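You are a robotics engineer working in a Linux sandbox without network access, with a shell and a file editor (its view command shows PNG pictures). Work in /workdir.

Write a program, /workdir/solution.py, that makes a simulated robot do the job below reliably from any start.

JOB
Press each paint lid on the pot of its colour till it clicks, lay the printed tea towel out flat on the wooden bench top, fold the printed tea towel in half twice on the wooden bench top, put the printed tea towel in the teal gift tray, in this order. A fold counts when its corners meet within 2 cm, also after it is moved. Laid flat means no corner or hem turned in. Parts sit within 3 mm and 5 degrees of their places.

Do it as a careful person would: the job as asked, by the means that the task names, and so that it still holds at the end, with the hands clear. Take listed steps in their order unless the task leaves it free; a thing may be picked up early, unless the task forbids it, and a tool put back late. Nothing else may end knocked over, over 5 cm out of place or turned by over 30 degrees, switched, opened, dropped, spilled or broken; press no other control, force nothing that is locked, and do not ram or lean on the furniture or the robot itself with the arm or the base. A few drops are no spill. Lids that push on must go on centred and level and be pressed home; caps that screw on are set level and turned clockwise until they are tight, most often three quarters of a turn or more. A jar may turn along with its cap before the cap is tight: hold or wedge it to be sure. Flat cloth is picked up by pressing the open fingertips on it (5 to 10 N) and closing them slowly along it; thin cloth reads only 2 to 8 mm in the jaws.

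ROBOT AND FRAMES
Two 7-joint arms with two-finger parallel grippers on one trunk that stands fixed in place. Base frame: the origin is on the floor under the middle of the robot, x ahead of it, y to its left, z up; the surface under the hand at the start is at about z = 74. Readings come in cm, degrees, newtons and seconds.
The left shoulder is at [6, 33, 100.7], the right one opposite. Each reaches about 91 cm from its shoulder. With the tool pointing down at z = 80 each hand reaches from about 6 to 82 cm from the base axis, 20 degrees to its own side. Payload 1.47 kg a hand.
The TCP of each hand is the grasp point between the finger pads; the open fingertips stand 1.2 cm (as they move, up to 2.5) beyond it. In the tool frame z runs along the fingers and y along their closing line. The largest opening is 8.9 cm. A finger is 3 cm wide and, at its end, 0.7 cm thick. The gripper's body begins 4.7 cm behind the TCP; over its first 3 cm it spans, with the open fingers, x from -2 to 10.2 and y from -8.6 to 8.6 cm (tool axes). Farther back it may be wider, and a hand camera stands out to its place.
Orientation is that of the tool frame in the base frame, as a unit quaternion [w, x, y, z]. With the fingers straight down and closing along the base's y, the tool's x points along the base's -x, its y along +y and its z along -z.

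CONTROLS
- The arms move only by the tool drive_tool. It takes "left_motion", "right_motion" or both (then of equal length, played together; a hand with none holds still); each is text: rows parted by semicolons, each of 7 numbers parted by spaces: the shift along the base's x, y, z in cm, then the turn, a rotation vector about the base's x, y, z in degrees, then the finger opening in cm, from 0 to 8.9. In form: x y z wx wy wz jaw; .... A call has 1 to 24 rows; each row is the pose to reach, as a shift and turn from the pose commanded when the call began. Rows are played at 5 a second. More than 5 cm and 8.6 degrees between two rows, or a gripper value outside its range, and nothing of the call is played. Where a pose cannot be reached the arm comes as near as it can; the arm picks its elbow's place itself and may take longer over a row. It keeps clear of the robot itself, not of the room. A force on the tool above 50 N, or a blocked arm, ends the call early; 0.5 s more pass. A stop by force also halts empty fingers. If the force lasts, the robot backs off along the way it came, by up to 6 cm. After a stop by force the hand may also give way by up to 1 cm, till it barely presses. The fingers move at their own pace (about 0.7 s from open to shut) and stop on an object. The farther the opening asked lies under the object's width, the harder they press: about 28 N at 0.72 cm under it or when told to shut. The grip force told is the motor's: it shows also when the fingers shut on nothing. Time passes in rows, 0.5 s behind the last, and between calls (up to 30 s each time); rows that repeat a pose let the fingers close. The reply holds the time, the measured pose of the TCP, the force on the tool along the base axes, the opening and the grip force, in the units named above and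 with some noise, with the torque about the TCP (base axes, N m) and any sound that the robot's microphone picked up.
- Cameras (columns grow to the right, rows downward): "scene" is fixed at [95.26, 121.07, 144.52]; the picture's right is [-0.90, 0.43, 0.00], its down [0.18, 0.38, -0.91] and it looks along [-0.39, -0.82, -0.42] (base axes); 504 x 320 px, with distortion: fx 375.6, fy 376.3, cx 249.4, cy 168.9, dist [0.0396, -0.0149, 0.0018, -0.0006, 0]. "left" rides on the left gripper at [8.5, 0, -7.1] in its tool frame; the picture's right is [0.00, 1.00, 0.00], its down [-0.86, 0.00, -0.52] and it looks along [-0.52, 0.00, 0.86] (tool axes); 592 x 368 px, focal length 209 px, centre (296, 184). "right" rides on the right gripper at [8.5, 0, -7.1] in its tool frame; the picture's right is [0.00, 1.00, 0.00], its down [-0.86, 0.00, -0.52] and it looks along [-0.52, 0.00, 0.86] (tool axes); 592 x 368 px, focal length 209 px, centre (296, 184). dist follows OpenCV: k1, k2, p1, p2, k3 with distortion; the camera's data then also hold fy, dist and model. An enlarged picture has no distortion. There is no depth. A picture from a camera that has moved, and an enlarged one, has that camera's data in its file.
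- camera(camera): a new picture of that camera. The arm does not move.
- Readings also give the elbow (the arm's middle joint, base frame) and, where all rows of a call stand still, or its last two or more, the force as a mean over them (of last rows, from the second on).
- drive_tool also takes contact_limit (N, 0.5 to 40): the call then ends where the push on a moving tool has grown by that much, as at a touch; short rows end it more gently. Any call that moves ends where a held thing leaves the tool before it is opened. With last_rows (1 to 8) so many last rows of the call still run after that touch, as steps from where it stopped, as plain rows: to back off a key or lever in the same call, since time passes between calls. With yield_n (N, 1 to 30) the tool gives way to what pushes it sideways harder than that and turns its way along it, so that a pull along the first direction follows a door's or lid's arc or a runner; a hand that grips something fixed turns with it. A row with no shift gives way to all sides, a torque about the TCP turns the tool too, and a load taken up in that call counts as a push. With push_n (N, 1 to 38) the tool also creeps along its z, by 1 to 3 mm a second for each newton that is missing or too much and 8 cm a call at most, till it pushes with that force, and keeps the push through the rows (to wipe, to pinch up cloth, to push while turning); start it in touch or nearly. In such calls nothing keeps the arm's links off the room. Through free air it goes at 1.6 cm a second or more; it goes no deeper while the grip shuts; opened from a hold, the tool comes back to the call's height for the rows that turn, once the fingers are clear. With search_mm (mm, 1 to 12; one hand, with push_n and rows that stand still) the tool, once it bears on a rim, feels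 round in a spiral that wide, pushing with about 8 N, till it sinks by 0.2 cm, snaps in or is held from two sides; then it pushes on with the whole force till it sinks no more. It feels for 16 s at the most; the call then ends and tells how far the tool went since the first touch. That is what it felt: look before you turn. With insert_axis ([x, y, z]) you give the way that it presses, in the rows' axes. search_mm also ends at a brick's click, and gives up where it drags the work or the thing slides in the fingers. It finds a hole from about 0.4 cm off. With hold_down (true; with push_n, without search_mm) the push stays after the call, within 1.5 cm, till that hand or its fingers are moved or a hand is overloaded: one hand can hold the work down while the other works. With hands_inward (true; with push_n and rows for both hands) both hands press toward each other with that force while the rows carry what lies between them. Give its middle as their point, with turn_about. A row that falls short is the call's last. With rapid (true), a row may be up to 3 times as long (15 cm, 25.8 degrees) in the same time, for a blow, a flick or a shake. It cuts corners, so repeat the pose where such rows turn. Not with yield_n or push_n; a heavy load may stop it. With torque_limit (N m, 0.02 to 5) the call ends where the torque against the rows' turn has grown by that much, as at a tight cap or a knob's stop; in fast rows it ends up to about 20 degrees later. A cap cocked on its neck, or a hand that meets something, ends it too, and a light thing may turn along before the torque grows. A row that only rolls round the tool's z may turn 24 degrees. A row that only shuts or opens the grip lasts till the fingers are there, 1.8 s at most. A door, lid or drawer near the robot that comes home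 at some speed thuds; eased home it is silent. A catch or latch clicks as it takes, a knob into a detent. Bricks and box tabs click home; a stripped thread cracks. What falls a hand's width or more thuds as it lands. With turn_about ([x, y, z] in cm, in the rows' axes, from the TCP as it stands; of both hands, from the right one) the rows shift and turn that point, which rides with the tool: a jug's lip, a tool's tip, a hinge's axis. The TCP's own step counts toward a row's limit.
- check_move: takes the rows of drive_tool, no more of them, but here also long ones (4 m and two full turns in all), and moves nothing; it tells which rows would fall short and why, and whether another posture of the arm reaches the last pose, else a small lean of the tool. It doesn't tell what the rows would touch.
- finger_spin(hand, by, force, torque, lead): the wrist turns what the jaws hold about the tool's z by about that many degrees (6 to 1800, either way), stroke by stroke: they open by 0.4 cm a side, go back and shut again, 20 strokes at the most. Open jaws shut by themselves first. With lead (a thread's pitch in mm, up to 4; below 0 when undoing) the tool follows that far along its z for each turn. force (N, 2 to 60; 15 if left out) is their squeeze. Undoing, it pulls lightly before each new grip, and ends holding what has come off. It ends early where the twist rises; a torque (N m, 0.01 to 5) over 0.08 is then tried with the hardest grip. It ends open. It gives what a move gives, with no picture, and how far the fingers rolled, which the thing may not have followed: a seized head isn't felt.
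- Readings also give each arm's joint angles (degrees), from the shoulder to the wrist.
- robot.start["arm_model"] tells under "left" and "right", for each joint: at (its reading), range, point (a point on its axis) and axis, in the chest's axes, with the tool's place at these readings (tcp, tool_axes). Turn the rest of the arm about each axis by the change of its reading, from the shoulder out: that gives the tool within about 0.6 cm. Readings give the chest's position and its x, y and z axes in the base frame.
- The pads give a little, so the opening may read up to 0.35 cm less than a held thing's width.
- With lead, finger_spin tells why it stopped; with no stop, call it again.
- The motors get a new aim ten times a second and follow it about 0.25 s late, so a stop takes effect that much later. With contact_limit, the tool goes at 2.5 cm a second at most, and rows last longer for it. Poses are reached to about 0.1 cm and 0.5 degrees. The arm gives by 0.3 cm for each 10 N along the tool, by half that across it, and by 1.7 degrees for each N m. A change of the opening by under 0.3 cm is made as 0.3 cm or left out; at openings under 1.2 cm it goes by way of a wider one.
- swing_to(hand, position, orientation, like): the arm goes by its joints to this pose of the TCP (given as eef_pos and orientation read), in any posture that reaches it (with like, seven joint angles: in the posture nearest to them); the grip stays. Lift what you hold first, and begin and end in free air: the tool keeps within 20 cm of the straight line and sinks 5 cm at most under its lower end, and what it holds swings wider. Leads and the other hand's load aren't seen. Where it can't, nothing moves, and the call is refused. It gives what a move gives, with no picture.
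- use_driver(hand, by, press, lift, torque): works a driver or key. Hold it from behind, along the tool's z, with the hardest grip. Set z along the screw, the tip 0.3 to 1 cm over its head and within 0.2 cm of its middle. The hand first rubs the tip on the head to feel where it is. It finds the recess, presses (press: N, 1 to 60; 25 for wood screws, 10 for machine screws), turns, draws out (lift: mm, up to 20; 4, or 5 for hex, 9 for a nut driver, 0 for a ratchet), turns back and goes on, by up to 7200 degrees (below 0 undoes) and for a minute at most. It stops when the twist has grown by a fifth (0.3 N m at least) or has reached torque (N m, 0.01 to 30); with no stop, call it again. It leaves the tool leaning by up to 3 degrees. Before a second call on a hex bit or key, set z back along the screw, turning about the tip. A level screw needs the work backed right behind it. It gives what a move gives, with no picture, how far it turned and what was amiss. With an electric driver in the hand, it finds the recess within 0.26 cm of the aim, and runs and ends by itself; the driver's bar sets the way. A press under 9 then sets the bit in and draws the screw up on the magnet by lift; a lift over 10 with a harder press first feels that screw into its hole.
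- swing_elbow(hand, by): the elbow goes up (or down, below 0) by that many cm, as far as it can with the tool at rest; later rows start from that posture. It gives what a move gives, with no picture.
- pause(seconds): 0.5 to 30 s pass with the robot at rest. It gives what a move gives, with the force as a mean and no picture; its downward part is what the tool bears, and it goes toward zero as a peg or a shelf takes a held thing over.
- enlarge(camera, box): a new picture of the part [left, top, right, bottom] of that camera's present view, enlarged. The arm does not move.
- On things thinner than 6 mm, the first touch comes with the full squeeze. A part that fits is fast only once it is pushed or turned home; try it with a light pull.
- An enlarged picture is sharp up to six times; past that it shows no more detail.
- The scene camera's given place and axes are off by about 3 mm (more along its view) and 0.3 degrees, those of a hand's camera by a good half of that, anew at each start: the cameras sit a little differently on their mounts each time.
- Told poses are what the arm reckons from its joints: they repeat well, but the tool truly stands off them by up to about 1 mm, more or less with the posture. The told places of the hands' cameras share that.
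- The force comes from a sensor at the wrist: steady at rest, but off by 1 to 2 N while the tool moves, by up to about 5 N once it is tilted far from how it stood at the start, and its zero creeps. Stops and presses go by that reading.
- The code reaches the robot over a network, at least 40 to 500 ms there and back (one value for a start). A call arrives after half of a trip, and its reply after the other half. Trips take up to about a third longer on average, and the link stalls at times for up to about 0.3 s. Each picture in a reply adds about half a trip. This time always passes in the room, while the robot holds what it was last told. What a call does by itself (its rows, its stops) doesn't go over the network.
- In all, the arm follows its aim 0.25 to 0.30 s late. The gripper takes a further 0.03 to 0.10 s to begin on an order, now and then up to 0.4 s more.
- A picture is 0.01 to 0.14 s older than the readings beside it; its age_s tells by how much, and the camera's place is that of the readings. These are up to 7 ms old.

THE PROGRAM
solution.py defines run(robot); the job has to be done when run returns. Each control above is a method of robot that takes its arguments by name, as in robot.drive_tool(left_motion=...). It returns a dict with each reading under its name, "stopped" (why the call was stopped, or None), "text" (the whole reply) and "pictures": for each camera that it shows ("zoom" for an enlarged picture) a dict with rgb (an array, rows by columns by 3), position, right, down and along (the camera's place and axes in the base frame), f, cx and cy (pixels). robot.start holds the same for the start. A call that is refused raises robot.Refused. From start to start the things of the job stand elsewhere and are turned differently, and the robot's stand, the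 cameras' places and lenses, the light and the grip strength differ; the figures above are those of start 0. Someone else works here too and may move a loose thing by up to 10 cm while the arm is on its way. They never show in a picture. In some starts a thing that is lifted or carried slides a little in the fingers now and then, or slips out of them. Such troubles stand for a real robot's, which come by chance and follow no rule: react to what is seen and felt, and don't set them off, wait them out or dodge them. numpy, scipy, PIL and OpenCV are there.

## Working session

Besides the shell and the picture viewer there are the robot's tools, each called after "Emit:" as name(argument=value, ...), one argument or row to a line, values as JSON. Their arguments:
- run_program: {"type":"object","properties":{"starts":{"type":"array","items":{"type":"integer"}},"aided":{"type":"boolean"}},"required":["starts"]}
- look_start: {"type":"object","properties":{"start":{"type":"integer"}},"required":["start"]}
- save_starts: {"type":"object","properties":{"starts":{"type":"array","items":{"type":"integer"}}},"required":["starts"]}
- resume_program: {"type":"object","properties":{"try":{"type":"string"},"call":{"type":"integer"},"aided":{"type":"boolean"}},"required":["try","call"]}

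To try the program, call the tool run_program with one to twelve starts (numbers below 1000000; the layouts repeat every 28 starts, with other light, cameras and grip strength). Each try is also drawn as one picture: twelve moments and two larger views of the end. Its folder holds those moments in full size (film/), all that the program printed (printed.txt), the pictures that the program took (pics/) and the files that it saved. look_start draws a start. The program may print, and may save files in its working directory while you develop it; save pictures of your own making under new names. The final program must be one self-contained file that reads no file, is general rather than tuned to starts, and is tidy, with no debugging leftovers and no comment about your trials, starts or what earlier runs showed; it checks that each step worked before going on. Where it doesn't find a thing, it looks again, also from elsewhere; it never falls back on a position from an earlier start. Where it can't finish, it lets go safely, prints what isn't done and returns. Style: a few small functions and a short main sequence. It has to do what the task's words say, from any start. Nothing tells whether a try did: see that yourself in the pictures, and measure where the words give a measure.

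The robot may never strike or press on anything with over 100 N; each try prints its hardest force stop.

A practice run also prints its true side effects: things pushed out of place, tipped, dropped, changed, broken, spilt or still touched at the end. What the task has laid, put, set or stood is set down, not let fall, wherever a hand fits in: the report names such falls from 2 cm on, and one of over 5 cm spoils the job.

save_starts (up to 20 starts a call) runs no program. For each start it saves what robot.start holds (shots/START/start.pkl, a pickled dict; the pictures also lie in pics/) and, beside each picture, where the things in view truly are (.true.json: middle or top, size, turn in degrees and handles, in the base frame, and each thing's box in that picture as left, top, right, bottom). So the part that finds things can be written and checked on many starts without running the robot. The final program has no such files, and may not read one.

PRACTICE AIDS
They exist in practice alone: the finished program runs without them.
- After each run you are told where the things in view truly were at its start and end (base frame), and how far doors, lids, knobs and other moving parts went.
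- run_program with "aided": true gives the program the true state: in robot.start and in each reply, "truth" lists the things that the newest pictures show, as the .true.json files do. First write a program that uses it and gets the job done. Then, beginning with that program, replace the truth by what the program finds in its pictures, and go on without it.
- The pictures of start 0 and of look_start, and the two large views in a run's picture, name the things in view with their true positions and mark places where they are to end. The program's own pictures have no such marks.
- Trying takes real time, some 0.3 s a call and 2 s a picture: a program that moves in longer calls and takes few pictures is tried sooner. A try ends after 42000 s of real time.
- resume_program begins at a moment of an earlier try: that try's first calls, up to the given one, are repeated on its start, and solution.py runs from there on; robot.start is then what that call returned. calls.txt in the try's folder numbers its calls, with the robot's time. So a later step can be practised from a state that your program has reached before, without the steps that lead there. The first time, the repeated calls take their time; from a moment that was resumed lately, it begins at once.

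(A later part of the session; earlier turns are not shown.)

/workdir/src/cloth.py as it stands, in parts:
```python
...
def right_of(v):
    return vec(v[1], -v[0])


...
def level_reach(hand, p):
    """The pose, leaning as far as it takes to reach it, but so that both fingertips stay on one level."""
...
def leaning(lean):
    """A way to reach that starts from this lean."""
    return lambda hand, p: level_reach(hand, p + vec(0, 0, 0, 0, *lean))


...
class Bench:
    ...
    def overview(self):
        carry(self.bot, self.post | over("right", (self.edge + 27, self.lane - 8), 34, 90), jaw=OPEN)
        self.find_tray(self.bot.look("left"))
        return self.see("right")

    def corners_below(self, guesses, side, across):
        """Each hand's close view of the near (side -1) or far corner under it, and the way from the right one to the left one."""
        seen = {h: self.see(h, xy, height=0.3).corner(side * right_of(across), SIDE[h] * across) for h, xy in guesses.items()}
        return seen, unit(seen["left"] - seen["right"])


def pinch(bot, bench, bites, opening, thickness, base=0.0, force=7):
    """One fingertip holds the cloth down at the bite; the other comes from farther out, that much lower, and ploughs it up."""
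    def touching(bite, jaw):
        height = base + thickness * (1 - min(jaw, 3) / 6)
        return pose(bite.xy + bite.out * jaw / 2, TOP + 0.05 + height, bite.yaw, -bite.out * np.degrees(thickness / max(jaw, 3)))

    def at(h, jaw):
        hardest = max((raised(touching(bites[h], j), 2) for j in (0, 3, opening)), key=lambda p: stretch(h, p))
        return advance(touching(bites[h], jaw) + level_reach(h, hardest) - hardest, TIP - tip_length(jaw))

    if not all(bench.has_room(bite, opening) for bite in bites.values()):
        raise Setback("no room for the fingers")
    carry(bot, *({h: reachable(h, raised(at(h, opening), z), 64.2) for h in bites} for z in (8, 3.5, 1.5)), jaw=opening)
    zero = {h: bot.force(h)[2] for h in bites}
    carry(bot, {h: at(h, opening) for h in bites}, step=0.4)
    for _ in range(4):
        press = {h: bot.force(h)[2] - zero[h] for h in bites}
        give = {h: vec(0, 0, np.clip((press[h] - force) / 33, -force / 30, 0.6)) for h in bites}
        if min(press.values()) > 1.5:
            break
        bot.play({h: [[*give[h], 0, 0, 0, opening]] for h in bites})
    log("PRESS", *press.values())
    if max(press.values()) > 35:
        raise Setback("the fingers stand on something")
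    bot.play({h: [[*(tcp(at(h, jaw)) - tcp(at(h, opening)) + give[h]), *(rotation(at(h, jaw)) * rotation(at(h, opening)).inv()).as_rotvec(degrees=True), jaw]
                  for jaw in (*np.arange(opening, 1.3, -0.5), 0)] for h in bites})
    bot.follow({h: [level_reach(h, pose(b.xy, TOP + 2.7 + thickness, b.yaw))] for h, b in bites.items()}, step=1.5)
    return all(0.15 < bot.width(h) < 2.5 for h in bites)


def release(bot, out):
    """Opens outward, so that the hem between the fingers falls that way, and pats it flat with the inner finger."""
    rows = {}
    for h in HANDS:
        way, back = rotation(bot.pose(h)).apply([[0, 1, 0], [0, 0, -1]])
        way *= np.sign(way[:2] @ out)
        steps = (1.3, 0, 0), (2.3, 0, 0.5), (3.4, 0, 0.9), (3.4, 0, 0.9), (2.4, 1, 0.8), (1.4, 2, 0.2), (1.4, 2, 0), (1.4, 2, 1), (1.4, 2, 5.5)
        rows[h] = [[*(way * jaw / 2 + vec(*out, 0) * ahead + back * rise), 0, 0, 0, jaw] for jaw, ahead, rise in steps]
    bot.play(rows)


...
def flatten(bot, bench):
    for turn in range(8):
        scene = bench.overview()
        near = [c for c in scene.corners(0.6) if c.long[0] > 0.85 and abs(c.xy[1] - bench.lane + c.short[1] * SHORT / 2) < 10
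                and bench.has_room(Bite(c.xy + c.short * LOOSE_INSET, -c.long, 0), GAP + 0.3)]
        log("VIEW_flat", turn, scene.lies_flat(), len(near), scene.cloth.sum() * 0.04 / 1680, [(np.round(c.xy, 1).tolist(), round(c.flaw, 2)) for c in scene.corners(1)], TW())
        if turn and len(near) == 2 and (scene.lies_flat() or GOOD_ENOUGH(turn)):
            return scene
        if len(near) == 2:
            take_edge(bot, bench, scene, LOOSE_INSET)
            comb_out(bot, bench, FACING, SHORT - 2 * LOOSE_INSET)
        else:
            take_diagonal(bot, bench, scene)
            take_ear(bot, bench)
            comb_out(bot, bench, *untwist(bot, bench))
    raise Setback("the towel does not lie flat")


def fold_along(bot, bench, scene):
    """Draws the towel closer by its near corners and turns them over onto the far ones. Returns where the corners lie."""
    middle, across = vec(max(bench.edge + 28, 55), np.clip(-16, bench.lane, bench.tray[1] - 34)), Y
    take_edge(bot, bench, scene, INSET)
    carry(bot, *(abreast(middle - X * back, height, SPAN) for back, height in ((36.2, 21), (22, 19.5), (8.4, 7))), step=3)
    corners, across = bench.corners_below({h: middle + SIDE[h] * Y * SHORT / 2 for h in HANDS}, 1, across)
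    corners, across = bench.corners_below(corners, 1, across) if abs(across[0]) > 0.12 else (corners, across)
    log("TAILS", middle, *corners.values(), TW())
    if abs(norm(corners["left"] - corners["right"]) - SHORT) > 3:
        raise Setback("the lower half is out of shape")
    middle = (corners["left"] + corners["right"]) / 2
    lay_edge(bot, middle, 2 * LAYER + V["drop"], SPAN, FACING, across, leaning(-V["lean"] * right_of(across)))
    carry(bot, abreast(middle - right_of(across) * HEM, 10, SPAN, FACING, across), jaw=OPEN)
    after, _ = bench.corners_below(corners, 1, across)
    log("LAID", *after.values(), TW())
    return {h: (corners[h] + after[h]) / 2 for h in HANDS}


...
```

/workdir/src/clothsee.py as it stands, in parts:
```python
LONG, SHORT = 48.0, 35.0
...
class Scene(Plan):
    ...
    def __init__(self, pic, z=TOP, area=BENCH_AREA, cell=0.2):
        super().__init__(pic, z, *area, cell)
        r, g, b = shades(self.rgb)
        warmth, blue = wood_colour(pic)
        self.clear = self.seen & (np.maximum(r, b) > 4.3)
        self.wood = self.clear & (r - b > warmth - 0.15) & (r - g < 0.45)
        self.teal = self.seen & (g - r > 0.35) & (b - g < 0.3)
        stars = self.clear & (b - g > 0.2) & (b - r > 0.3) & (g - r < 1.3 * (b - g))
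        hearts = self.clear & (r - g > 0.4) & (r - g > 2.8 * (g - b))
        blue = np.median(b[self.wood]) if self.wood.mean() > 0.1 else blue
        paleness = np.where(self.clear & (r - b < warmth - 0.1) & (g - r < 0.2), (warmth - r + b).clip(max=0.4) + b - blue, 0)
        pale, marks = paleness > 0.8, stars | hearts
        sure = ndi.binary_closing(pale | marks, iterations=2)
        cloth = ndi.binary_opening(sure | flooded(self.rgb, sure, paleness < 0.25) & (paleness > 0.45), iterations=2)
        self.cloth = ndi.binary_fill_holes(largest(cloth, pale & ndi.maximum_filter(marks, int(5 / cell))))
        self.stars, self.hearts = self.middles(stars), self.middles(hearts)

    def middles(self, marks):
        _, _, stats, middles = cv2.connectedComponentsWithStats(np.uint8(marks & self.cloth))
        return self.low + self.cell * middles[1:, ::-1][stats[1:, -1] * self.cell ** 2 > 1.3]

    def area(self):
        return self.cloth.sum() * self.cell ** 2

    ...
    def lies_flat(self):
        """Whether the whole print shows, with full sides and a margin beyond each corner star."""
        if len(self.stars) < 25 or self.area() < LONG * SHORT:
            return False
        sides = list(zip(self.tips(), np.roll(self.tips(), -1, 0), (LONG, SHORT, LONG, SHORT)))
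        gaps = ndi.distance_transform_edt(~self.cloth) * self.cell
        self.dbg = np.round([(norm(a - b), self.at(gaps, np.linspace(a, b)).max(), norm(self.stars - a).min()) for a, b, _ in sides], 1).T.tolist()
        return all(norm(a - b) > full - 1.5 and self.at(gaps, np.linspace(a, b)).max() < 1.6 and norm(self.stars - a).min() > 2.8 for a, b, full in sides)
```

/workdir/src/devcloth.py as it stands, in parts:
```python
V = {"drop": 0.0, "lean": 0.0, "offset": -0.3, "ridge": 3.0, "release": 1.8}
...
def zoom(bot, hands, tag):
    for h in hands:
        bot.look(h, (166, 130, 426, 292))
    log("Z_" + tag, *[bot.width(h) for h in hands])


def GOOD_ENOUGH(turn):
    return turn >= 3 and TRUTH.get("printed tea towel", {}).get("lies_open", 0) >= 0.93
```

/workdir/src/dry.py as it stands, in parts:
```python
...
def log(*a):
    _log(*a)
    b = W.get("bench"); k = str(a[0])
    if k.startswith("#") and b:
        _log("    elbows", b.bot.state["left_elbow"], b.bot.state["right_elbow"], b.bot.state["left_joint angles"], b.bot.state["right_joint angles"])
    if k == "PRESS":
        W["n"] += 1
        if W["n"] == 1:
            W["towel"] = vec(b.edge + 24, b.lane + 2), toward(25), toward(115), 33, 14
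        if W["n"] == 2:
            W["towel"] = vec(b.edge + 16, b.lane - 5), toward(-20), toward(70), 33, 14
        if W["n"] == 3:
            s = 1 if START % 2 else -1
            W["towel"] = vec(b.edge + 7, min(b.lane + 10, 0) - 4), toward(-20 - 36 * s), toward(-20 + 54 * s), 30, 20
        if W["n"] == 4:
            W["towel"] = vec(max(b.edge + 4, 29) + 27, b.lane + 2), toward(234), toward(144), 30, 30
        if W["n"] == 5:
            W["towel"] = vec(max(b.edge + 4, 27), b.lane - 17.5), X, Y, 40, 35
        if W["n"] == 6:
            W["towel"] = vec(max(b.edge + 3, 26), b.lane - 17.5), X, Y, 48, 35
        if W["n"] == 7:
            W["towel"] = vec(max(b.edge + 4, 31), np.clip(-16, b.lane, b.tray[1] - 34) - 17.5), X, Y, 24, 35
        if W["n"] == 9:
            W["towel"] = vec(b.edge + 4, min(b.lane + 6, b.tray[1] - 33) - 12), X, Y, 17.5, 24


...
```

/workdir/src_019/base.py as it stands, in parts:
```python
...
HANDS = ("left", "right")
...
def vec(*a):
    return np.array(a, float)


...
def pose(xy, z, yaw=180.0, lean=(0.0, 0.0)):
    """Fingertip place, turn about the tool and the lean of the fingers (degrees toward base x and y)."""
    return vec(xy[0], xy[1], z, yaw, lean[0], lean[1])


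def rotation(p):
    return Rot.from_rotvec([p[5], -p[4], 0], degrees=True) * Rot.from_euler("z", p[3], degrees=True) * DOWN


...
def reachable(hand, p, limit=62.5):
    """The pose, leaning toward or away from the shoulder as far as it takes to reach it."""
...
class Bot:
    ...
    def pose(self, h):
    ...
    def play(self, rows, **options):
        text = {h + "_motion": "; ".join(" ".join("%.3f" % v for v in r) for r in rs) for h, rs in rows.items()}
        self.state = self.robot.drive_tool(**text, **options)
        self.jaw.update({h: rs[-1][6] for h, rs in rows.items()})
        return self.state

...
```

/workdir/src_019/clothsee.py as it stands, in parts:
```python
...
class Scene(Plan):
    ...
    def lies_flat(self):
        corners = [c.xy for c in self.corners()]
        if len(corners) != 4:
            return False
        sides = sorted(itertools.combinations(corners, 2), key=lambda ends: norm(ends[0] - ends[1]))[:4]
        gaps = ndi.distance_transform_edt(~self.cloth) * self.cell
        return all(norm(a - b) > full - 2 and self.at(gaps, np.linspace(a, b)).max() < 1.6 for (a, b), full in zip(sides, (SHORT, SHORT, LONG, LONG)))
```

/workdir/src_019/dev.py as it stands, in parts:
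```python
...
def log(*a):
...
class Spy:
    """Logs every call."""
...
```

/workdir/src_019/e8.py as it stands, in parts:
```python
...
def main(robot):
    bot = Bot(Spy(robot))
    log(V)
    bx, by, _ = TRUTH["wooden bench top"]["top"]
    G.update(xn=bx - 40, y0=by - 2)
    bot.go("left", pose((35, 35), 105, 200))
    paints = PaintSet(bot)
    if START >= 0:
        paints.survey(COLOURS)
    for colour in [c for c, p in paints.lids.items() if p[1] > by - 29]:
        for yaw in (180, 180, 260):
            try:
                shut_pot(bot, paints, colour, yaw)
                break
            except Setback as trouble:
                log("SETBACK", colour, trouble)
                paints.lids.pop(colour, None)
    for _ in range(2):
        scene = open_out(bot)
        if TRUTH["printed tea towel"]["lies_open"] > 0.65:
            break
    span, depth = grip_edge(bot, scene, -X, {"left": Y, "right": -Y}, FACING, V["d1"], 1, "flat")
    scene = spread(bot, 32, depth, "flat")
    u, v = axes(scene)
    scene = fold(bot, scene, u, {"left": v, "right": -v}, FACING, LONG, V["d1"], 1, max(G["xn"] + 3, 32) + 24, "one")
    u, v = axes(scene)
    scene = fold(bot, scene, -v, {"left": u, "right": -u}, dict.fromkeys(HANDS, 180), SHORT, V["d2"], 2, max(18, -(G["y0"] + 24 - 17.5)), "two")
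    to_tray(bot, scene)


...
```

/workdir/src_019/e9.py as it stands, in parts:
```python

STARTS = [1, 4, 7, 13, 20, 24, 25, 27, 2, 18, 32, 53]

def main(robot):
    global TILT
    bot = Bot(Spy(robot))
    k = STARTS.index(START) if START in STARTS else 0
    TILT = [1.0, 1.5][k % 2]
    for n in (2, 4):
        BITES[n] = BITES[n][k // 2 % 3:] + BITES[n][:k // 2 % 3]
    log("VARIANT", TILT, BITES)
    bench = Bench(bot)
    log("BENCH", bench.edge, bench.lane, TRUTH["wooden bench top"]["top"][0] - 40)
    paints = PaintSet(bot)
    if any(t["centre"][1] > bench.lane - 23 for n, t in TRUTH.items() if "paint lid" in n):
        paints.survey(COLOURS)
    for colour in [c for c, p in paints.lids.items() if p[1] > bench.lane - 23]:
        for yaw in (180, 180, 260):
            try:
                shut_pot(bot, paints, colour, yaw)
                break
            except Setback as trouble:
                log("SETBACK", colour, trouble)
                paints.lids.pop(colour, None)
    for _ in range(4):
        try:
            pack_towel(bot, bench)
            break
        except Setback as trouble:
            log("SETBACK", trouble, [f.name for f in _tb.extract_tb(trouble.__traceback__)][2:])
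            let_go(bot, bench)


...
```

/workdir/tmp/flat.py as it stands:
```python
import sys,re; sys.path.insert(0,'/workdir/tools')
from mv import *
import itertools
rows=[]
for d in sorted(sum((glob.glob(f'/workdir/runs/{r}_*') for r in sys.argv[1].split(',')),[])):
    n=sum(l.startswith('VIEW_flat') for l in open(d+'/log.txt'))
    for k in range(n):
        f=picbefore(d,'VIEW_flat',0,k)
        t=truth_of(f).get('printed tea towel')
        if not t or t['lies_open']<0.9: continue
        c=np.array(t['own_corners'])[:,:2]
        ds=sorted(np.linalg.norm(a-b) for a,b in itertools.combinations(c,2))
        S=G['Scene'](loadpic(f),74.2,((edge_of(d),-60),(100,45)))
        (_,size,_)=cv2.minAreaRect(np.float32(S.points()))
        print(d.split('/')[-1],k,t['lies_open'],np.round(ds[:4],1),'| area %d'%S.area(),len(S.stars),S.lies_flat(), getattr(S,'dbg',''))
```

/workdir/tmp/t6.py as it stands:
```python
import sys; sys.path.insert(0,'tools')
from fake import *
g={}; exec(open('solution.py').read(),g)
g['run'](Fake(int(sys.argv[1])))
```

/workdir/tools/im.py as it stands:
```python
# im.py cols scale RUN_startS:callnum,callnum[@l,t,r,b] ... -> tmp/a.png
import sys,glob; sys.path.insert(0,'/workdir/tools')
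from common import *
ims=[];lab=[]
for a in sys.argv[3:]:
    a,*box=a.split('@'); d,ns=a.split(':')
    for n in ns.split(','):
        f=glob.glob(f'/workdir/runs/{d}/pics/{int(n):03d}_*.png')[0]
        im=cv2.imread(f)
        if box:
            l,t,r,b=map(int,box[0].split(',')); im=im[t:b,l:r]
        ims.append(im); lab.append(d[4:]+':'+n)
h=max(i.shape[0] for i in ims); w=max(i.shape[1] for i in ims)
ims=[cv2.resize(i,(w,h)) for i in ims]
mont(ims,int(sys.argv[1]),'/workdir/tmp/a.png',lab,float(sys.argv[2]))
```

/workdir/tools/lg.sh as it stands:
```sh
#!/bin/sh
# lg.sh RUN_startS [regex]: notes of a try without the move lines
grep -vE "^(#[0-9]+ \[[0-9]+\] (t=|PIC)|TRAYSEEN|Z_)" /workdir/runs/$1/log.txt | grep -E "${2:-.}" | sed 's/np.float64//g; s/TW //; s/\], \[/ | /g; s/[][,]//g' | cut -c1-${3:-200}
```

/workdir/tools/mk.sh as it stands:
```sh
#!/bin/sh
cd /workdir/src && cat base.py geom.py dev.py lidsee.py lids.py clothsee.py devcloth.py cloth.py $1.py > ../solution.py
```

```bash
cd /workdir; python - <<'EOF'
s=open('src/clothsee.py').read()
s=s.replace("self.middles(stars), self.middles(hearts)","self.middles(self.clear & (b - g > 0.12) & (b - r > 0.18)), self.middles(hearts)")
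s=s.replace("full - 1.5","full - 2")
s='\n'.join(l for l in s.split('\n') if 'self.dbg' not in l)
open('src/clothsee.py','w').write(s)
s=open('src/cloth.py').read()
s=s.replace("(self.edge + 27, self.lane - 8), 34, 90)","(self.edge + 27, self.lane - 6.5), 38, 90)")
s=s.replace("(scene.lies_flat() or GOOD_ENOUGH(turn))","(scene.lies_flat() or turn > 3 and scene.area() > LONG * SHORT)")
old=s[s.index("        way, back = rotation"):s.index("    bot.play(rows)")]
s=s.replace(old,'''        way, back = rotation(bot.pose(h)).apply([[0, 1, 0], [0, 0, -1]])
        way, back = way * np.sign(way[:2] @ out), back if back[0] < 0 else vec(0, 0, 1)
        steps = (1.3, 0, 0), (2.3, 0, 0.5), (3.4, 0, 0.9), (3.4, 0, 0.9), (2.4, 1, 0.8), (1.4, 2, 0.2), (1.4, 2, 0), (1.4, 2, 1), (1.4, 2, 5.5)
        rows[h] = [[*(way * jaw / 2 + vec(*out, 0) * ahead + back * max(rise, -way[2] * jaw)), 0, 0, 0, jaw] for jaw, ahead, rise in steps]
''')
s=s.replace('''    return lambda hand, p: level_reach(hand, p + vec(0, 0, 0, 0, *lean))''','''    def reach(hand, p):
        return level_reach(hand, p + vec(0, 0, 0, 0, *lean))
    return reach''')
s=s.replace('''leaning(-V["lean"] * right_of(across)))''','''lambda h, p: reachable(h, p - vec(0, 0, 0, 0, V["lean"], 0), 61.5))''')
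s=s.replace('''    corners, across = bench.corners_below(corners, 1, across) if abs(across[0]) > 0.12 else (corners, across)\n''','')
s=s.replace('''    log("LAID",''','''    zoom(bot, HANDS, "laid")
    log("LAID",''')
open('src/cloth.py','w').write(s)
s=open('src/e9.py').read()
i=s.index("STARTS ="); j=s.index("    bench = Bench")
s=s[:i]+'''STARTS = [57, 60, 63, 41, 76, 52, 81, 55, 30, 74, 23, 43]

def main(robot):
    bot = Bot(Spy(robot))
    k = STARTS.index(START) if START in STARTS else 0
    V.update([dict(lean=30, drop=0.3), dict(lean=30, drop=1.2), dict(lean=0, drop=1.2)][k % 3], offset=[0, 0.3][k % 2])
    log("VARIANT", V)
'''+s[j:]
s=s.replace("for _ in range(4):","for _ in range(2):")
open('src/e9.py','w').write(s)
EOF
sed -i 's/^CAP = .*/CAP = [4500]/' src/dev.py
python tmp/flat.py 013 | sed 's/, / /g' | awk '{print $1,$2,$3,$(NF-1),$NF}' | tr '\n' ';'; tools/mk.sh dry;  python tmp/t6.py 7 2>&1 | grep -A3 -E "^TAILS|DONE|Error" | grep -v elbows | cut -c1-200; tools/mk.sh e9
```

```text
013_start1 3 1.0 25 True;013_start1 4 1.0 25 True;013_start13 2 1.0 25 True;013_start18 1 0.97 25 True;013_start18 2 0.94 21 False;013_start2 1 0.92 23 False;013_start2 2 1.0 25 True;013_start2 3 1.0 25 True;013_start2 7 0.99 25 True;013_start20 3 1.0 25 True;013_start24 1 1.0 25 True;013_start24 2 1.0 25 True;013_start25 1 0.99 25 True;013_start27 1 1.0 25 True;013_start27 2 1.0 25 True;013_start27 3 1.0 25 True;013_start4 1 0.97 24 False;013_start4 2 1.0 25 True;013_start4 3 1.0 25 True;013_start53 5 0.98 25 True;013_start7 1 0.99 25 False;013_start7 2 1.0 25 False;013_start7 3 1.0 25 True;
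```

```bash
cd /workdir; tools/mk.sh dry; ls shots | tr '\n' ' '; timeout 200 python tmp/t6.py 7 > tmp/o.txt 2>&1; grep -v elbows tmp/o.txt | tail -12 | cut -c1-200; grep VIEW_flat tmp/o.txt | cut -c1-60
```

```text
0 1 10 11 12 13 14 15 16 17 18 19 2 20 21 22 23 24 25 26 27 3 4 5 6 7 8 9 #158 [12] t=347.6  l n=12 [55.4, -4.8, 109.5, 180.0, 6.35, -4.86] F[0.0, 0.0, 0.0] w0.40 j7=60 | r n=12 [55.4, -57.0, 109.5, 90.0, -0.0, 0.0] F[0.0, 0.0, 0.0] w0.40 j7=49 |   
#159 [12] t=351.4  l n=15 [33.4, -4.8, 81.0, 180.0, 0.0, 0.0] F[0.0, 0.0, 0.0] w0.40 j7=60 | r n=15 [33.4, -57.0, 81.0, 90.0, -0.0, 0.0] F[0.0, 0.0, 0.0] w0.40 j7=49 |   
#160 [12] t=352.8  r n=3 [33.4, -57.0, 88.0, 90.0, -0.0, 0.0] F[0.0, 0.0, 0.0] w0.40 j7=49 |   
#161 [12] t=355.6  r n=10 [57.4, -23.8, 100.5, 90.0, -0.0, 0.0] F[0.0, 0.0, 0.0] w0.40 j7=49 |   
EARS [48.8, -10.4] 16.39 [] [50.2, 43.6, 45.1, 48.4] [43.0, 37.9, 37.3, 41.5]
Traceback (most recent call last):
  File "<string>", line 1227, in run
  File "<string>", line 1146, in pack_towel
  File "<string>", line 1040, in flatten
  File "<string>", line 965, in take_ear
Setback: the fingers did not get the corner

VIEW_flat 0 False 0 0.0 [] TW (73.3 24.8 0.1) (66.1 23.2 0.1
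VIEW_flat 1 False 2 0.83 [([31.6, -45.3], np.float64(0.0)), 
VIEW_flat 2 False 2 1.0 [([30.6, -45.3], np.float64(0.0)), (
VIEW_flat 3 False 2 0.5 [([31.6, -40.3], np.float64(0.0)), (
VIEW_flat 4 False 2 0.5 [([31.6, -40.3], np.float64(0.0)), (
VIEW_flat 5 False 0 0.25 [([31.6, -33.9], np.float64(0.0))] 
```

```bash
cd /workdir; sed -i 's/X, Y, 48, 35/X, Y, 49, 36/' src/dry.py; tools/mk.sh dry; timeout 200 python tmp/t6.py 7 > tmp/o.txt 2>&1; grep -v elbows tmp/o.txt | grep -A3 -E "^TAILS|DONE|Error|Setback" | cut -c1-200; tools/mk.sh e9; cp -r src src_021
```

```text
Setback: the fingers did not get the corner
```

```bash
cd /workdir; echo 'Scene.lies_flat = lambda self: self.area() > 1600' >> src/dry.py; tools/mk.sh dry; timeout 200 python tmp/t6.py 7 > tmp/o.txt 2>&1; grep -v elbows tmp/o.txt | grep -A3 -E "^TAILS|DONE|Error|Setback" | cut -c1-200; tools/mk.sh e9
```

```text
Setback: the fingers did not get the corner
```

```bash
cd /workdir; tail -3 src/dry.py; grep -E "VIEW_flat|^PRESS" tmp/o.txt | cut -c1-50; grep -n "lies_flat" src/*.py | cut -c1-170
```

```text
wood_colour = lambda pic: (np.log(145 / 93), np.log(93))
Scene.lies_flat = lambda self: self.area() > 1600
VIEW_flat 0 False 0 0.0 [] TW (73.3 24.8 0.1) (66.
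PRESS 0.0
PRESS 0.0
PRESS 0.0
PRESS 0.0
PRESS 0.0
VIEW_flat 1 False 2 0.83 [([31.6, -45.3], np.float
PRESS 0.0 0.0
VIEW_flat 2 True 1 1.05 [([30.6, -45.3], np.float6
PRESS 0.0
PRESS 0.0
PRESS 0.0
PRESS 0.0
src/cloth.py:337:        log("VIEW_flat", turn, scene.lies_flat(), len(near), scene.cloth.sum() * 0.04 / 1680, [(np.round(c.xy, 1).tolist(), round(c.flaw, 2)) for c in sc
src/cloth.py:338:        if turn and len(near) == 2 and (scene.lies_flat() or turn > 3 and scene.area() > LONG * SHORT):
src/clothsee.py:122:    def lies_flat(self):
src/dry.py:79:Scene.lies_flat = lambda self: self.area() > 1600
```

```bash
cd /workdir; sed -i 's/if turn and len(near) == 2 and (scene.lies_flat() or turn > 3 and scene.area() > LONG \* SHORT):/if turn and scene.lies_flat() or turn > 3 and len(near) == 2 and scene.area() > LONG * SHORT:/' src/cloth.py; tools/mk.sh dry; timeout 200 python tmp/t6.py 7 > tmp/o.txt 2>&1; grep -v elbows tmp/o.txt | grep -A3 -E "^TAILS|DONE|Error|Setback" | cut -c1-200; tools/mk.sh e9; cp src/*.py src_021/
```

```text
TAILS [55.4, -22.9] [55.3, -5.4] [55.3, -40.4] TW (73.3 24.8 0.1) (66.1 23.2 0.1) (70.7 19.8 0.8) (71.8 24.1 1.3) xy 7.4 xyz 7.4 open 0.21 top 6.3
#105 [7] t=232.8  l n=7 [53.2, -6.9, 77.01, 270.0, 0.0, -0.0] F[0.0, 0.0, 0.0] w0.40 j7=139 | r n=7 [53.2, -38.9, 77.01, 90.0, -0.0, 0.0] F[0.0, 0.0, 0.0] w0.40 j7=49 |   
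#106 [7] t=235.4  l n=9 [55.9, -6.9, 82.51, 270.0, 0.0, -0.0] F[0.0, 0.0, 0.0] w0.40 j7=139 | r n=9 [55.9, -38.9, 82.51, 90.0, -0.0, 0.0] F[0.0, 0.0, 0.0] w0.40 j7=49 |   
#107 [7] t=236.6  l n=2 [53.2, -6.9, 86.5, 270.0, 0.0, -0.0] F[0.0, 0.0, 0.0] w0.40 j7=139 | r n=2 [53.2, -38.9, 86.5, 90.0, -0.0, 0.0] F[0.0, 0.0, 0.0] w0.40 j7=49 |   
--
DONE
```

Emit:
run_program(
  starts=[57,60,63,41,76,52,81,55,30,74,23,43],
  aided=true,
)

```text
start 57: the program ran to its end; ended at 232 s after 120 calls; force stops 0; side effects: none; picture: runs/021_start57/film.png
truly, at the start (base frame, cm): red paint lid middle [42.4, -52.3, 75.5], turned -168.0 degrees; yellow paint lid middle [56.9, -65.4, 74.6], turned -110.0 degrees; green paint lid middle [33.5, -46.1, 74.6], turned -35.0 degrees; blue paint lid middle [44.1, -61.1, 74.6], turned 162.0 degrees; orange paint lid middle [50.0, -47.0, 75.5], turned 10.0 degrees; black paint lid middle [43.1, -36.4, 74.6], turned -105.0 degrees; printed tea towel middle [77.2, 37.0, 76.0], its own corners [[81.7, 43.6, 74.1], [74.3, 42.7, 74.1], [78.6, 38.8, 74.8], [80.2, 42.9, 75.3]], 21% lying open; wooden bench top top [72.3, -12.8, 74.0], turned 90.0 degrees; towel tray top [44.8, 27.6, 74.4], turned -88.0 degrees; teal gift tray middle [44.8, 27.6, 75.7], turned -88.0 degrees; lid board middle [46.3, -49.8, 74.4], turned -90.0 degrees
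truly, at the end (base frame, cm): red paint lid middle [42.4, -52.3, 75.5], turned -168.0 degrees; yellow paint lid middle [56.9, -65.4, 74.6], turned -110.0 degrees; green paint lid middle [33.5, -46.1, 74.6], turned -35.0 degrees; blue paint lid middle [44.1, -61.1, 74.6], turned 162.0 degrees; orange paint lid middle [50.0, -47.0, 75.5], turned 10.0 degrees; black paint lid middle [43.1, -36.4, 74.6], turned -104.0 degrees; printed tea towel middle [43.7, 23.8, 75.6], its own corners [[36.6, 38.9, 74.5], [36.7, 37.1, 76.1], [31.0, 20.4, 73.7], [34.6, 20.8, 74.5]], 29% lying open; wooden bench top top [72.3, -12.8, 74.0], turned 90.0 degrees; towel tray top [44.9, 27.6, 74.4], turned -88.0 degrees; teal gift tray middle [44.9, 27.6, 75.7], turned -88.0 degrees; lid board middle [46.3, -49.8, 74.4], turned -90.0 degrees; paint set middle [65.3, -48.8, 76.1], turned -90.0 degrees

start 60: the program ran to its end; ended at 248 s after 118 calls; force stops 0; side effects: none; picture: runs/021_start60/film.png
truly, at the start (base frame, cm): red paint lid middle [57.3, -68.1, 74.6], turned 81.0 degrees; yellow paint lid middle [45.7, -68.9, 74.6], turned -160.0 degrees; green paint lid middle [34.9, -58.0, 75.5], turned 90.0 degrees; blue paint lid middle [51.5, -39.7, 74.6], turned -115.0 degrees; orange paint lid middle [50.6, -51.9, 75.5], turned 167.0 degrees; black paint lid middle [41.9, -59.1, 75.5], turned -93.0 degrees; printed tea towel middle [67.7, 31.5, 76.0], its own corners [[72.5, 37.9, 74.1], [65.1, 37.4, 74.1], [69.1, 33.1, 74.7], [71.0, 37.3, 75.3]], 21% lying open; wooden bench top top [67.3, -17.8, 74.0], turned 90.0 degrees; towel tray top [40.8, 24.3, 74.4], turned -94.0 degrees; teal gift tray middle [40.8, 24.3, 75.7], turned -94.0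 degrees; lid board middle [41.3, -54.8, 74.4], turned -90.0 degrees
truly, at the end (base frame, cm): red paint lid middle [57.3, -68.1, 74.6], turned 81.0 degrees; yellow paint lid middle [45.7, -68.9, 74.6], turned -160.0 degrees; green paint lid middle [34.9, -58.0, 75.5], turned 90.0 degrees; blue paint lid middle [51.5, -39.7, 74.6], turned -115.0 degrees; orange paint lid middle [50.6, -51.9, 75.5], turned 167.0 degrees; black paint lid middle [41.9, -59.1, 75.5], turned -93.0 degrees; printed tea towel middle [41.3, 24.3, 74.9], its own corners [[33.2, 38.1, 74.5], [34.7, 35.3, 76.8], [34.2, 35.4, 75.2], [33.1, 35.8, 76.1]], 26% lying open; wooden bench top top [67.3, -17.8, 74.0], turned 90.0 degrees; towel tray top [40.8, 24.3, 74.4], turned -94.0 degrees; teal gift tray middle [40.8, 24.3, 75.7], turned -94.0 degrees; lid board middle [41.3, -54.8, 74.4], turned -90.0 degrees; paint set middle [60.3, -53.8, 76.1], turned -90.0 degrees

start 63: the program ran to its end; ended at 322 s after 154 calls; force stops 0; side effects: none; picture: runs/021_start63/film.png
truly, at the start (base frame, cm): red paint lid middle [56.6, -78.6, 74.6], turned 113.0 degrees; yellow paint lid middle [36.4, -53.1, 74.6], turned 44.0 degrees; green paint lid middle [43.4, -80.9, 74.6], turned 101.0 degrees; blue paint lid middle [45.4, -61.9, 75.5], turned 69.0 degrees; orange paint lid middle [35.4, -60.8, 75.5], turned 28.0 degrees; black paint lid middle [30.9, -71.1, 75.1], turned 18.0 degrees; printed tea towel middle [69.6, 17.8, 76.0], its own corners [[73.3, 24.9, 74.1], [66.0, 23.2, 74.1], [70.7, 19.8, 74.8], [71.8, 24.1, 75.3]], 21% lying open; wooden bench top top [67.3, -27.8, 74.0], turned 90.0 degrees; towel tray top [42.1, 11.2, 74.4], turned -91.0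 degrees; lid board middle [41.3, -64.8, 74.4], turned -90.0 degrees; teal gift tray middle [42.1, 11.2, 75.7], turned -91.0 degrees
truly, at the end (base frame, cm): red paint lid middle [56.6, -78.6, 74.6], turned 113.0 degrees; yellow paint lid middle [36.4, -53.1, 74.6], turned 44.0 degrees; green paint lid middle [43.4, -80.9, 74.6], turned 101.0 degrees; blue paint lid middle [45.4, -61.9, 75.5], turned 69.0 degrees; orange paint lid middle [35.4, -60.8, 75.5], turned 28.0 degrees; black paint lid middle [30.9, -71.1, 75.1], turned 18.0 degrees; printed tea towel middle [41.7, -34.0, 75.6], its own corners [[33.2, -11.5, 75.4], [45.7, -16.5, 74.3], [37.0, -45.1, 74.1], [39.2, -46.9, 74.1]], 29% lying open; wooden bench top top [67.3, -27.8, 74.0], turned 90.0 degrees; towel tray top [42.1, 11.2, 74.4], turned -91.0 degrees; teal gift tray middle [42.1, 11.2, 75.7], turned -91.0 degrees; paint set middle [60.3, -63.8, 76.1], turned -90.0 degrees; lid board middle [41.3, -64.8, 74.4], turned -90.0 degrees

start 41: the program ran to its end; ended at 414 s after 202 calls; force stops 0; side effects: tea towel is still touched; picture: runs/021_start41/film.png
truly, at the start (base frame, cm): red paint lid middle [44.7, -54.8, 74.6], turned -45.0 degrees; yellow paint lid middle [22.2, -28.8, 74.6], turned -169.0 degrees; green paint lid middle [29.9, -46.0, 75.5], turned -41.0 degrees; blue paint lid middle [31.4, -27.4, 74.6], turned 94.0 degrees; orange paint lid middle [29.6, -53.0, 74.6], turned 85.0 degrees; black paint lid middle [32.6, -37.2, 75.5], turned -173.0 degrees; printed tea towel middle [63.6, 40.9, 76.0], its own corners [[66.8, 48.2, 74.1], [59.8, 46.1, 74.1], [64.6, 43.0, 74.8], [65.5, 47.3, 75.3]], 21% lying open; wooden bench top top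 [62.3, -2.8, 74.0], turned 90.0 degrees; towel tray top [36.1, 39.4, 74.4], turned -94.0 degrees; paint set middle [55.3, -38.8, 76.1], turned -90.0 degrees; lid board middle [36.3, -39.8, 74.4], turned -90.0 degrees; teal gift tray middle [36.1, 39.4, 75.7], turned -94.0 degrees
truly, at the end (base frame, cm): red paint lid middle [44.7, -54.8, 74.6], turned -45.0 degrees; yellow paint lid middle [22.2, -28.9, 74.6], turned -170.0 degrees; green paint lid middle [29.9, -46.0, 75.5], turned -41.0 degrees; blue paint lid middle [32.3, -27.8, 74.6], turned 77.0 degrees; orange paint lid middle [29.6, -53.0, 74.6], turned 85.0 degrees; black paint lid middle [32.6, -37.2, 75.5], turned -173.0 degrees; printed tea towel middle [39.3, -5.3, 75.1], its own corners [[53.3, -0.6, 78.2], [29.6, 12.9, 78.6], [57.5, -18.3, 74.1], [31.0, -18.0, 75.3]], 44% lying open; wooden bench top top [62.3, -2.8, 74.0], turned 90.0 degrees; towel tray top [36.1, 39.4, 74.4], turned -94.0 degrees; teal gift tray middle [36.1, 39.4, 75.7], turned -94.0 degrees; paint set middle [55.3, -38.8, 76.1], turned -90.0 degrees; lid board middle [36.3, -39.8, 74.4], turned -90.0 degrees

start 76: the program ran to its end; ended at 225 s after 122 calls; force stops 0; side effects: none; picture: runs/021_start76/film.png
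truly, at the start (base frame, cm): red paint lid middle [38.6, -46.7, 75.5], turned 157.0 degrees; yellow paint lid middle [27.2, -64.2, 74.6], turned 158.0 degrees; green paint lid middle [45.4, -44.8, 75.3], turned 11.0 degrees; blue paint lid middle [43.3, -54.0, 75.5], turned 9.0 degrees; orange paint lid middle [26.3, -47.2, 75.3], turned -168.0 degrees; black paint lid middle [23.5, -57.1, 74.6], turned -3.0 degrees; printed tea towel middle [62.5, 30.0, 76.0], its own corners [[67.8, 36.0, 74.1], [60.4, 36.1, 74.1], [64.1, 31.7, 74.8], [66.2, 35.6, 75.3]], 21% lying open; wooden bench top top [62.3, -12.8, 74.0], turned 90.0 degrees; towel tray top [34.6, 30.4, 74.4], turned -91.0 degrees; teal gift tray middle [34.6, 30.4, 75.7], turned -91.0 degrees; lid board middle [36.3, -49.8, 74.4], turned -90.0 degrees; paint set middle [55.3, -48.8, 76.1], turned -90.0 degrees
truly, at the end (base frame, cm): red paint lid middle [38.6, -46.7, 75.5], turned 157.0 degrees; yellow paint lid middle [27.2, -64.2, 74.6], turned 158.0 degrees; green paint lid middle [45.4, -44.8, 75.3], turned 11.0 degrees; blue paint lid middle [43.3, -54.0, 75.5], turned 9.0 degrees; orange paint lid middle [26.3, -47.2, 75.3], turned -168.0 degrees; black paint lid middle [23.5, -57.1, 74.6], turned -3.0 degrees; printed tea towel middle [35.7, 30.3, 74.9], its own corners [[28.4, 44.2, 74.5], [28.3, 41.1, 76.4], [25.3, 39.6, 74.5], [28.1, 42.7, 74.9]], 27% lying open; wooden bench top top [62.3, -12.8, 74.0], turned 90.0 degrees; towel tray top [34.6, 30.4, 74.4], turned -91.0 degrees; teal gift tray middle [34.6, 30.4, 75.7], turned -91.0 degrees; lid board middle [36.3, -49.8, 74.4], turned -90.0 degrees; paint set middle [55.3, -48.8, 76.1], turned -90.0 degrees

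start 52: the program ran to its end; ended at 387 s after 210 calls; force stops 0; side effects: none; picture: runs/021_start52/film.png
truly, at the start (base frame, cm): red paint lid middle [43.4, -45.1, 75.5], turned -151.0 degrees; yellow paint lid middle [27.1, -66.1, 74.6], turned 152.0 degrees; green paint lid middle [30.4, -48.8, 75.5], turned 130.0 degrees; blue paint lid middle [49.6, -63.5, 74.6], turned -60.0 degrees; orange paint lid middle [27.2, -42.2, 75.1], turned -1.0 degrees; black paint lid middle [36.3, -62.8, 74.6], turned -109.0 degrees; printed tea towel middle [63.2, 34.3, 76.0], its own corners [[67.9, 40.7, 74.1], [60.5, 40.2, 74.1], [64.6, 36.1, 74.8], [66.4, 40.2, 75.3]], 21% lying open; wooden bench top top [62.3, -12.8, 74.0], turned 90.0 degrees; towel tray top [35.1, 28.4, 74.4], turned -92.0 degrees; teal gift tray middle [35.1, 28.4, 75.7], turned -92.0 degrees; lid board middle [37.6, -48.7, 74.4], turned -86.0 degrees; paint set middle [55.3, -48.8, 76.1], turned -90.0 degrees
truly, at the end (base frame, cm): red paint lid middle [43.4, -45.1, 75.5], turned -151.0 degrees; yellow paint lid middle [27.1, -66.1, 74.6], turned 152.0 degrees; green paint lid middle [30.4, -48.8, 75.5], turned 130.0 degrees; blue paint lid middle [49.6, -63.5, 74.6], turned -60.0 degrees; orange paint lid middle [27.2, -42.2, 75.1], turned -1.0 degrees; black paint lid middle [36.3, -62.8, 74.6], turned -109.0 degrees; printed tea towel middle [34.8, 28.7, 75.0], its own corners [[24.8, 39.9, 75.9], [27.1, 39.3, 76.3], [29.3, 32.0, 76.0], [29.7, 37.6, 74.5]], 25% lying open; wooden bench top top [62.3, -12.8, 74.0], turned 90.0 degrees; towel tray top [35.1, 28.4, 74.4], turned -92.0 degrees; teal gift tray middle [35.1, 28.4, 75.7], turned -92.0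 degrees; lid board middle [37.6, -48.7, 74.4], turned -86.0 degrees; paint set middle [55.3, -48.8, 76.1], turned -90.0 degrees

start 81: the program ran to its end; ended at 280 s after 122 calls; force stops 0; side effects: none; picture: runs/021_start81/film.png
truly, at the start (base frame, cm): red paint lid middle [54.8, -43.3, 75.5], turned -3.0 degrees; yellow paint lid middle [40.5, -25.8, 74.6], turned -162.0 degrees; green paint lid middle [47.1, -43.0, 75.5], turned 147.0 degrees; blue paint lid middle [49.2, -54.5, 74.6], turned -170.0 degrees; orange paint lid middle [41.4, -56.8, 74.6], turned 84.0 degrees; black paint lid middle [40.8, -46.7, 75.3], turned 82.0 degrees; printed tea towel middle [76.2, 46.7, 76.0], its own corners [[81.1, 53.1, 74.1], [73.6, 52.7, 74.1], [77.7, 48.5, 74.8], [79.5, 52.5, 75.3]], 21% lying open; wooden bench top top [72.3, -2.8, 74.0], turned 90.0 degrees; towel tray top [44.9, 37.5, 74.4], turned -88.0 degrees; lid board middle [46.3, -39.8, 74.4], turned -90.0 degrees; paint set middle [65.3, -38.8, 76.1], turned -90.0 degrees; teal gift tray middle [44.9, 37.5, 75.7], turned -88.0 degrees
truly, at the end (base frame, cm): red paint lid middle [54.8, -43.3, 75.5], turned -3.0 degrees; yellow paint lid middle [40.5, -25.8, 74.6], turned -162.0 degrees; green paint lid middle [47.1, -43.0, 75.5], turned 147.0 degrees; blue paint lid middle [49.2, -54.5, 74.6], turned -170.0 degrees; orange paint lid middle [41.4, -56.8, 74.6], turned 84.0 degrees; black paint lid middle [40.8, -46.7, 75.3], turned 82.0 degrees; printed tea towel middle [45.7, 38.0, 74.9], its own corners [[38.7, 51.8, 75.5], [37.5, 49.3, 76.0], [35.3, 47.1, 74.5], [37.8, 49.1, 74.5]], 28% lying open; wooden bench top top [72.3, -2.8, 74.0], turned 90.0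 degrees; towel tray top [44.9, 37.5, 74.4], turned -88.0 degrees; teal gift tray middle [44.9, 37.5, 75.7], turned -88.0 degrees; lid board middle [46.3, -39.8, 74.4], turned -90.0 degrees; paint set middle [65.3, -38.8, 76.1], turned -90.0 degrees

start 55: the program ran to its end; ended at 386 s after 179 calls; force stops 0; side effects: none; picture: runs/021_start55/film.png
truly, at the start (base frame, cm): red paint lid middle [34.8, -36.2, 74.6], turned -83.0 degrees; yellow paint lid middle [43.3, -57.4, 75.2], turned -153.0 degrees; green paint lid middle [36.7, -56.9, 75.1], turned 102.0 degrees; blue paint lid middle [52.8, -54.6, 75.5], turned 87.0 degrees; orange paint lid middle [52.1, -45.6, 75.5], turned 80.0 degrees; black paint lid middle [66.5, -63.4, 74.6], turned 56.0 degrees; printed tea towel middle [75.1, 35.4, 76.0], its own corners [[80.6, 41.1, 74.1], [73.2, 41.5, 74.1], [76.7, 36.9, 74.8], [79.0, 40.7, 75.2]], 21% lying open; wooden bench top top [72.3, -12.8, 74.0], turned 90.0 degrees; towel tray top [45.1, 26.6, 74.4], turned -93.0 degrees; teal gift tray middle [45.1, 26.6, 75.7], turned -93.0 degrees
truly, at the end (base frame, cm): red paint lid middle [34.8, -36.2, 74.6], turned -83.0 degrees; yellow paint lid middle [43.3, -57.4, 75.2], turned -153.0 degrees; green paint lid middle [36.7, -56.9, 75.1], turned 102.0 degrees; blue paint lid middle [52.8, -54.6, 75.5], turned 87.0 degrees; orange paint lid middle [52.1, -45.6, 75.5], turned 80.0 degrees; black paint lid middle [66.5, -63.4, 74.6], turned 56.0 degrees; printed tea towel middle [45.3, 26.7, 75.0], its own corners [[38.6, 39.8, 74.5], [37.5, 37.9, 75.3], [38.1, 38.5, 75.9], [40.4, 40.3, 74.5]], 26% lying open; wooden bench top top [72.3, -12.8, 74.0], turned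 90.0 degrees; towel tray top [45.1, 26.6, 74.4], turned -93.0 degrees; teal gift tray middle [45.1, 26.6, 75.7], turned -93.0 degrees; lid board middle [46.3, -49.8, 74.4], turned -90.0 degrees; paint set middle [65.3, -48.8, 76.1], turned -90.0 degrees

start 30: the program ran to its end; ended at 364 s after 176 calls; force stops 0; side effects: none; picture: runs/021_start30/film.png
truly, at the start (base frame, cm): red paint lid middle [26.0, -60.3, 75.2], turned 143.0 degrees; yellow paint lid middle [38.0, -43.4, 74.6], turned -95.0 degrees; green paint lid middle [26.8, -41.7, 74.6], turned 40.0 degrees; blue paint lid middle [32.7, -57.0, 75.5], turned 116.0 degrees; orange paint lid middle [43.4, -58.9, 75.5], turned -80.0 degrees; black paint lid middle [30.2, -72.3, 74.6], turned 141.0 degrees; printed tea towel middle [63.7, 23.9, 76.0], its own corners [[70.3, 28.4, 74.1], [63.1, 30.4, 74.1], [65.6, 25.1, 74.8], [68.6, 28.4, 75.2]], 21% lying open; wooden bench top top [62.3, -22.8, 74.0], turned 90.0 degrees; towel tray top [36.3, 16.3, 74.4], turned -92.0 degrees; teal gift tray middle [36.3, 16.3, 75.7], turned -92.0 degrees; lid board middle [36.3, -59.8, 74.4], turned -90.0 degrees
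truly, at the end (base frame, cm): red paint lid middle [26.0, -60.3, 75.2], turned 143.0 degrees; yellow paint lid middle [52.6, -58.5, 78.0], turned -95.0 degrees; green paint lid middle [52.4, -63.9, 78.0], turned 43.0 degrees; blue paint lid middle [32.7, -57.0, 75.5], turned 116.0 degrees; orange paint lid middle [43.4, -58.9, 75.5], turned -80.0 degrees; black paint lid middle [30.2, -72.3, 74.6], turned 141.0 degrees; printed tea towel middle [36.7, 16.4, 74.9], its own corners [[30.6, 31.0, 75.9], [29.3, 28.4, 76.0], [26.7, 25.3, 74.8], [30.0, 28.2, 74.7]], 28% lying open; wooden bench top top [62.3, -22.8, 74.0], turned 90.0 degrees; towel tray top [36.3, 16.3, 74.4], turned -92.0 degrees; teal gift tray middle [36.3, 16.3, 75.7], turned -92.0 degrees; lid board middle [36.3, -59.8, 74.4], turned -90.0 degrees; paint set middle [55.3, -58.6, 76.1], turned -92.0 degrees

start 74: the program ran to its end; ended at 308 s after 127 calls; force stops 0; side effects: none; picture: runs/021_start74/film.png
truly, at the start (base frame, cm): red paint lid middle [53.4, -44.2, 74.6], turned -120.0 degrees; yellow paint lid middle [51.8, -64.5, 75.5], turned -77.0 degrees; green paint lid middle [36.7, -58.7, 75.1], turned 150.0 degrees; blue paint lid middle [39.2, -77.6, 74.6], turned -121.0 degrees; orange paint lid middle [45.3, -69.0, 75.5], turned -90.0 degrees; black paint lid middle [53.4, -81.5, 74.6], turned -89.0 degrees; printed tea towel middle [72.6, 19.3, 76.0], its own corners [[79.5, 23.3, 74.1], [72.5, 25.7, 74.1], [74.6, 20.3, 74.8], [77.9, 23.4, 75.2]], 21% lying open; wooden bench top top [72.3, -27.8, 74.0], turned 90.0 degrees; towel tray top [46.3, 12.8, 74.4], turned -94.0 degrees; teal gift tray middle [46.3, 12.8, 75.7], turned -94.0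 degrees; lid board middle [46.3, -64.8, 74.4], turned -90.0 degrees
truly, at the end (base frame, cm): red paint lid middle [62.6, -58.4, 78.0], turned -120.0 degrees; yellow paint lid middle [51.8, -64.5, 75.5], turned -77.0 degrees; green paint lid middle [36.7, -58.7, 75.1], turned 150.0 degrees; blue paint lid middle [39.2, -77.6, 74.6], turned -121.0 degrees; orange paint lid middle [45.3, -69.0, 75.5], turned -90.0 degrees; black paint lid middle [53.4, -81.5, 74.6], turned -89.0 degrees; printed tea towel middle [47.4, -29.5, 75.5], its own corners [[32.3, -49.1, 74.1], [47.1, -34.2, 76.6], [39.9, -7.3, 74.9], [46.1, -13.9, 74.6]], 29% lying open; wooden bench top top [72.3, -27.8, 74.0], turned 90.0 degrees; towel tray top [46.3, 12.8, 74.4], turned -94.0 degrees; teal gift tray middle [46.3, 12.8, 75.7], turned -94.0 degrees; paint set middle [65.3, -63.8, 76.1], turned -90.0 degrees; lid board middle [46.3, -64.8, 74.4], turned -90.0 degrees

start 23: the program ran to its end; ended at 364 s after 197 calls; force stops 0; side effects: none; picture: runs/021_start23/film.png
truly, at the start (base frame, cm): red paint lid middle [34.1, -30.6, 74.6], turned -122.0 degrees; yellow paint lid middle [61.5, -52.7, 74.6], turned 114.0 degrees; green paint lid middle [35.0, -50.6, 74.6], turned 73.0 degrees; blue paint lid middle [46.6, -18.7, 74.6], turned -142.0 degrees; orange paint lid middle [56.1, -43.9, 75.4], turned -118.0 degrees; black paint lid middle [43.1, -27.7, 74.6], turned 113.0 degrees; printed tea towel middle [73.0, 44.3, 76.0], its own corners [[79.6, 48.8, 74.1], [72.4, 50.7, 74.1], [74.9, 45.4, 74.8], [77.9, 48.8, 75.3]], 21% lying open; wooden bench top top [72.3, -2.8, 74.0], turned 90.0 degrees; towel tray top [46.0, 36.8, 74.4], turned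 -87.0 degrees; teal gift tray middle [46.0, 36.8, 75.7], turned -87.0 degrees; lid board middle [46.3, -39.8, 74.4], turned -90.0 degrees; paint set middle [65.3, -38.8, 76.1], turned -90.0 degrees
truly, at the end (base frame, cm): red paint lid middle [34.1, -30.6, 74.6], turned -122.0 degrees; yellow paint lid middle [61.5, -52.7, 74.6], turned 114.0 degrees; green paint lid middle [35.0, -50.6, 74.6], turned 73.0 degrees; blue paint lid middle [68.1, -33.3, 78.0], turned -137.0 degrees; orange paint lid middle [56.1, -43.9, 75.4], turned -118.0 degrees; black paint lid middle [43.1, -27.7, 74.6], turned 113.0 degrees; printed tea towel middle [46.3, 36.0, 74.9], its own corners [[38.1, 47.8, 76.9], [36.1, 46.0, 74.6], [35.6, 44.9, 74.6], [37.8, 46.2, 75.5]], 27% lying open; wooden bench top top [72.3, -2.8, 74.0], turned 90.0 degrees; towel tray top [46.0, 36.8, 74.4], turned -87.0 degrees; teal gift tray middle [46.0, 36.8, 75.7], turned -87.0 degrees; lid board middle [46.3, -39.8, 74.4], turned -90.0 degrees; paint set middle [65.4, -38.7, 76.1], turned -90.0 degrees

start 43: the program ran to its end; ended at 314 s after 159 calls; force stops 0; side effects: none; picture: runs/021_start43/film.png
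truly, at the start (base frame, cm): red paint lid middle [41.8, -10.6, 74.6], turned 68.0 degrees; yellow paint lid middle [41.8, -30.1, 75.5], turned 25.0 degrees; green paint lid middle [31.5, -47.5, 74.6], turned 105.0 degrees; blue paint lid middle [47.7, -38.9, 75.5], turned -3.0 degrees; orange paint lid middle [42.7, -49.3, 74.6], turned 27.0 degrees; black paint lid middle [29.0, -29.9, 74.6], turned 145.0 degrees; printed tea towel middle [70.8, 49.2, 76.0], its own corners [[76.7, 54.6, 74.1], [69.4, 55.4, 74.1], [72.6, 50.6, 74.8], [75.1, 54.3, 75.3]], 21% lying open; wooden bench top top [67.3, 2.2, 74.0], turned 90.0 degrees; towel tray top [41.2, 42.2, 74.4], turned -91.0 degrees; lid board middle [40.6, -34.1, 74.4], turned -94.0 degrees; paint set middle [60.3, -33.8, 76.1], turned -90.0 degrees; teal gift tray middle [41.2, 42.2, 75.7], turned -91.0 degrees
truly, at the end (base frame, cm): red paint lid middle [57.4, -28.3, 78.0], turned 68.0 degrees; yellow paint lid middle [41.8, -30.1, 75.5], turned 25.0 degrees; green paint lid middle [31.5, -47.5, 74.6], turned 105.0 degrees; blue paint lid middle [47.7, -38.9, 75.5], turned -3.0 degrees; orange paint lid middle [42.7, -49.3, 74.6], turned 27.0 degrees; black paint lid middle [29.0, -29.9, 74.6], turned 145.0 degrees; printed tea towel middle [38.4, 34.8, 76.0], its own corners [[32.8, 55.2, 75.1], [33.8, 52.8, 76.2], [26.1, 20.7, 74.3], [33.5, 19.0, 74.1]], 34% lying open; wooden bench top top [67.3, 2.2, 74.0], turned 90.0 degrees; towel tray top [41.2, 42.2, 74.4], turned -91.0 degrees; teal gift tray middle [41.2, 42.2, 75.7], turned -91.0 degrees; lid board middle [40.6, -34.1, 74.4], turned -94.0 degrees; paint set middle [60.1, -33.7, 76.1], turned -90.0 degrees
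```

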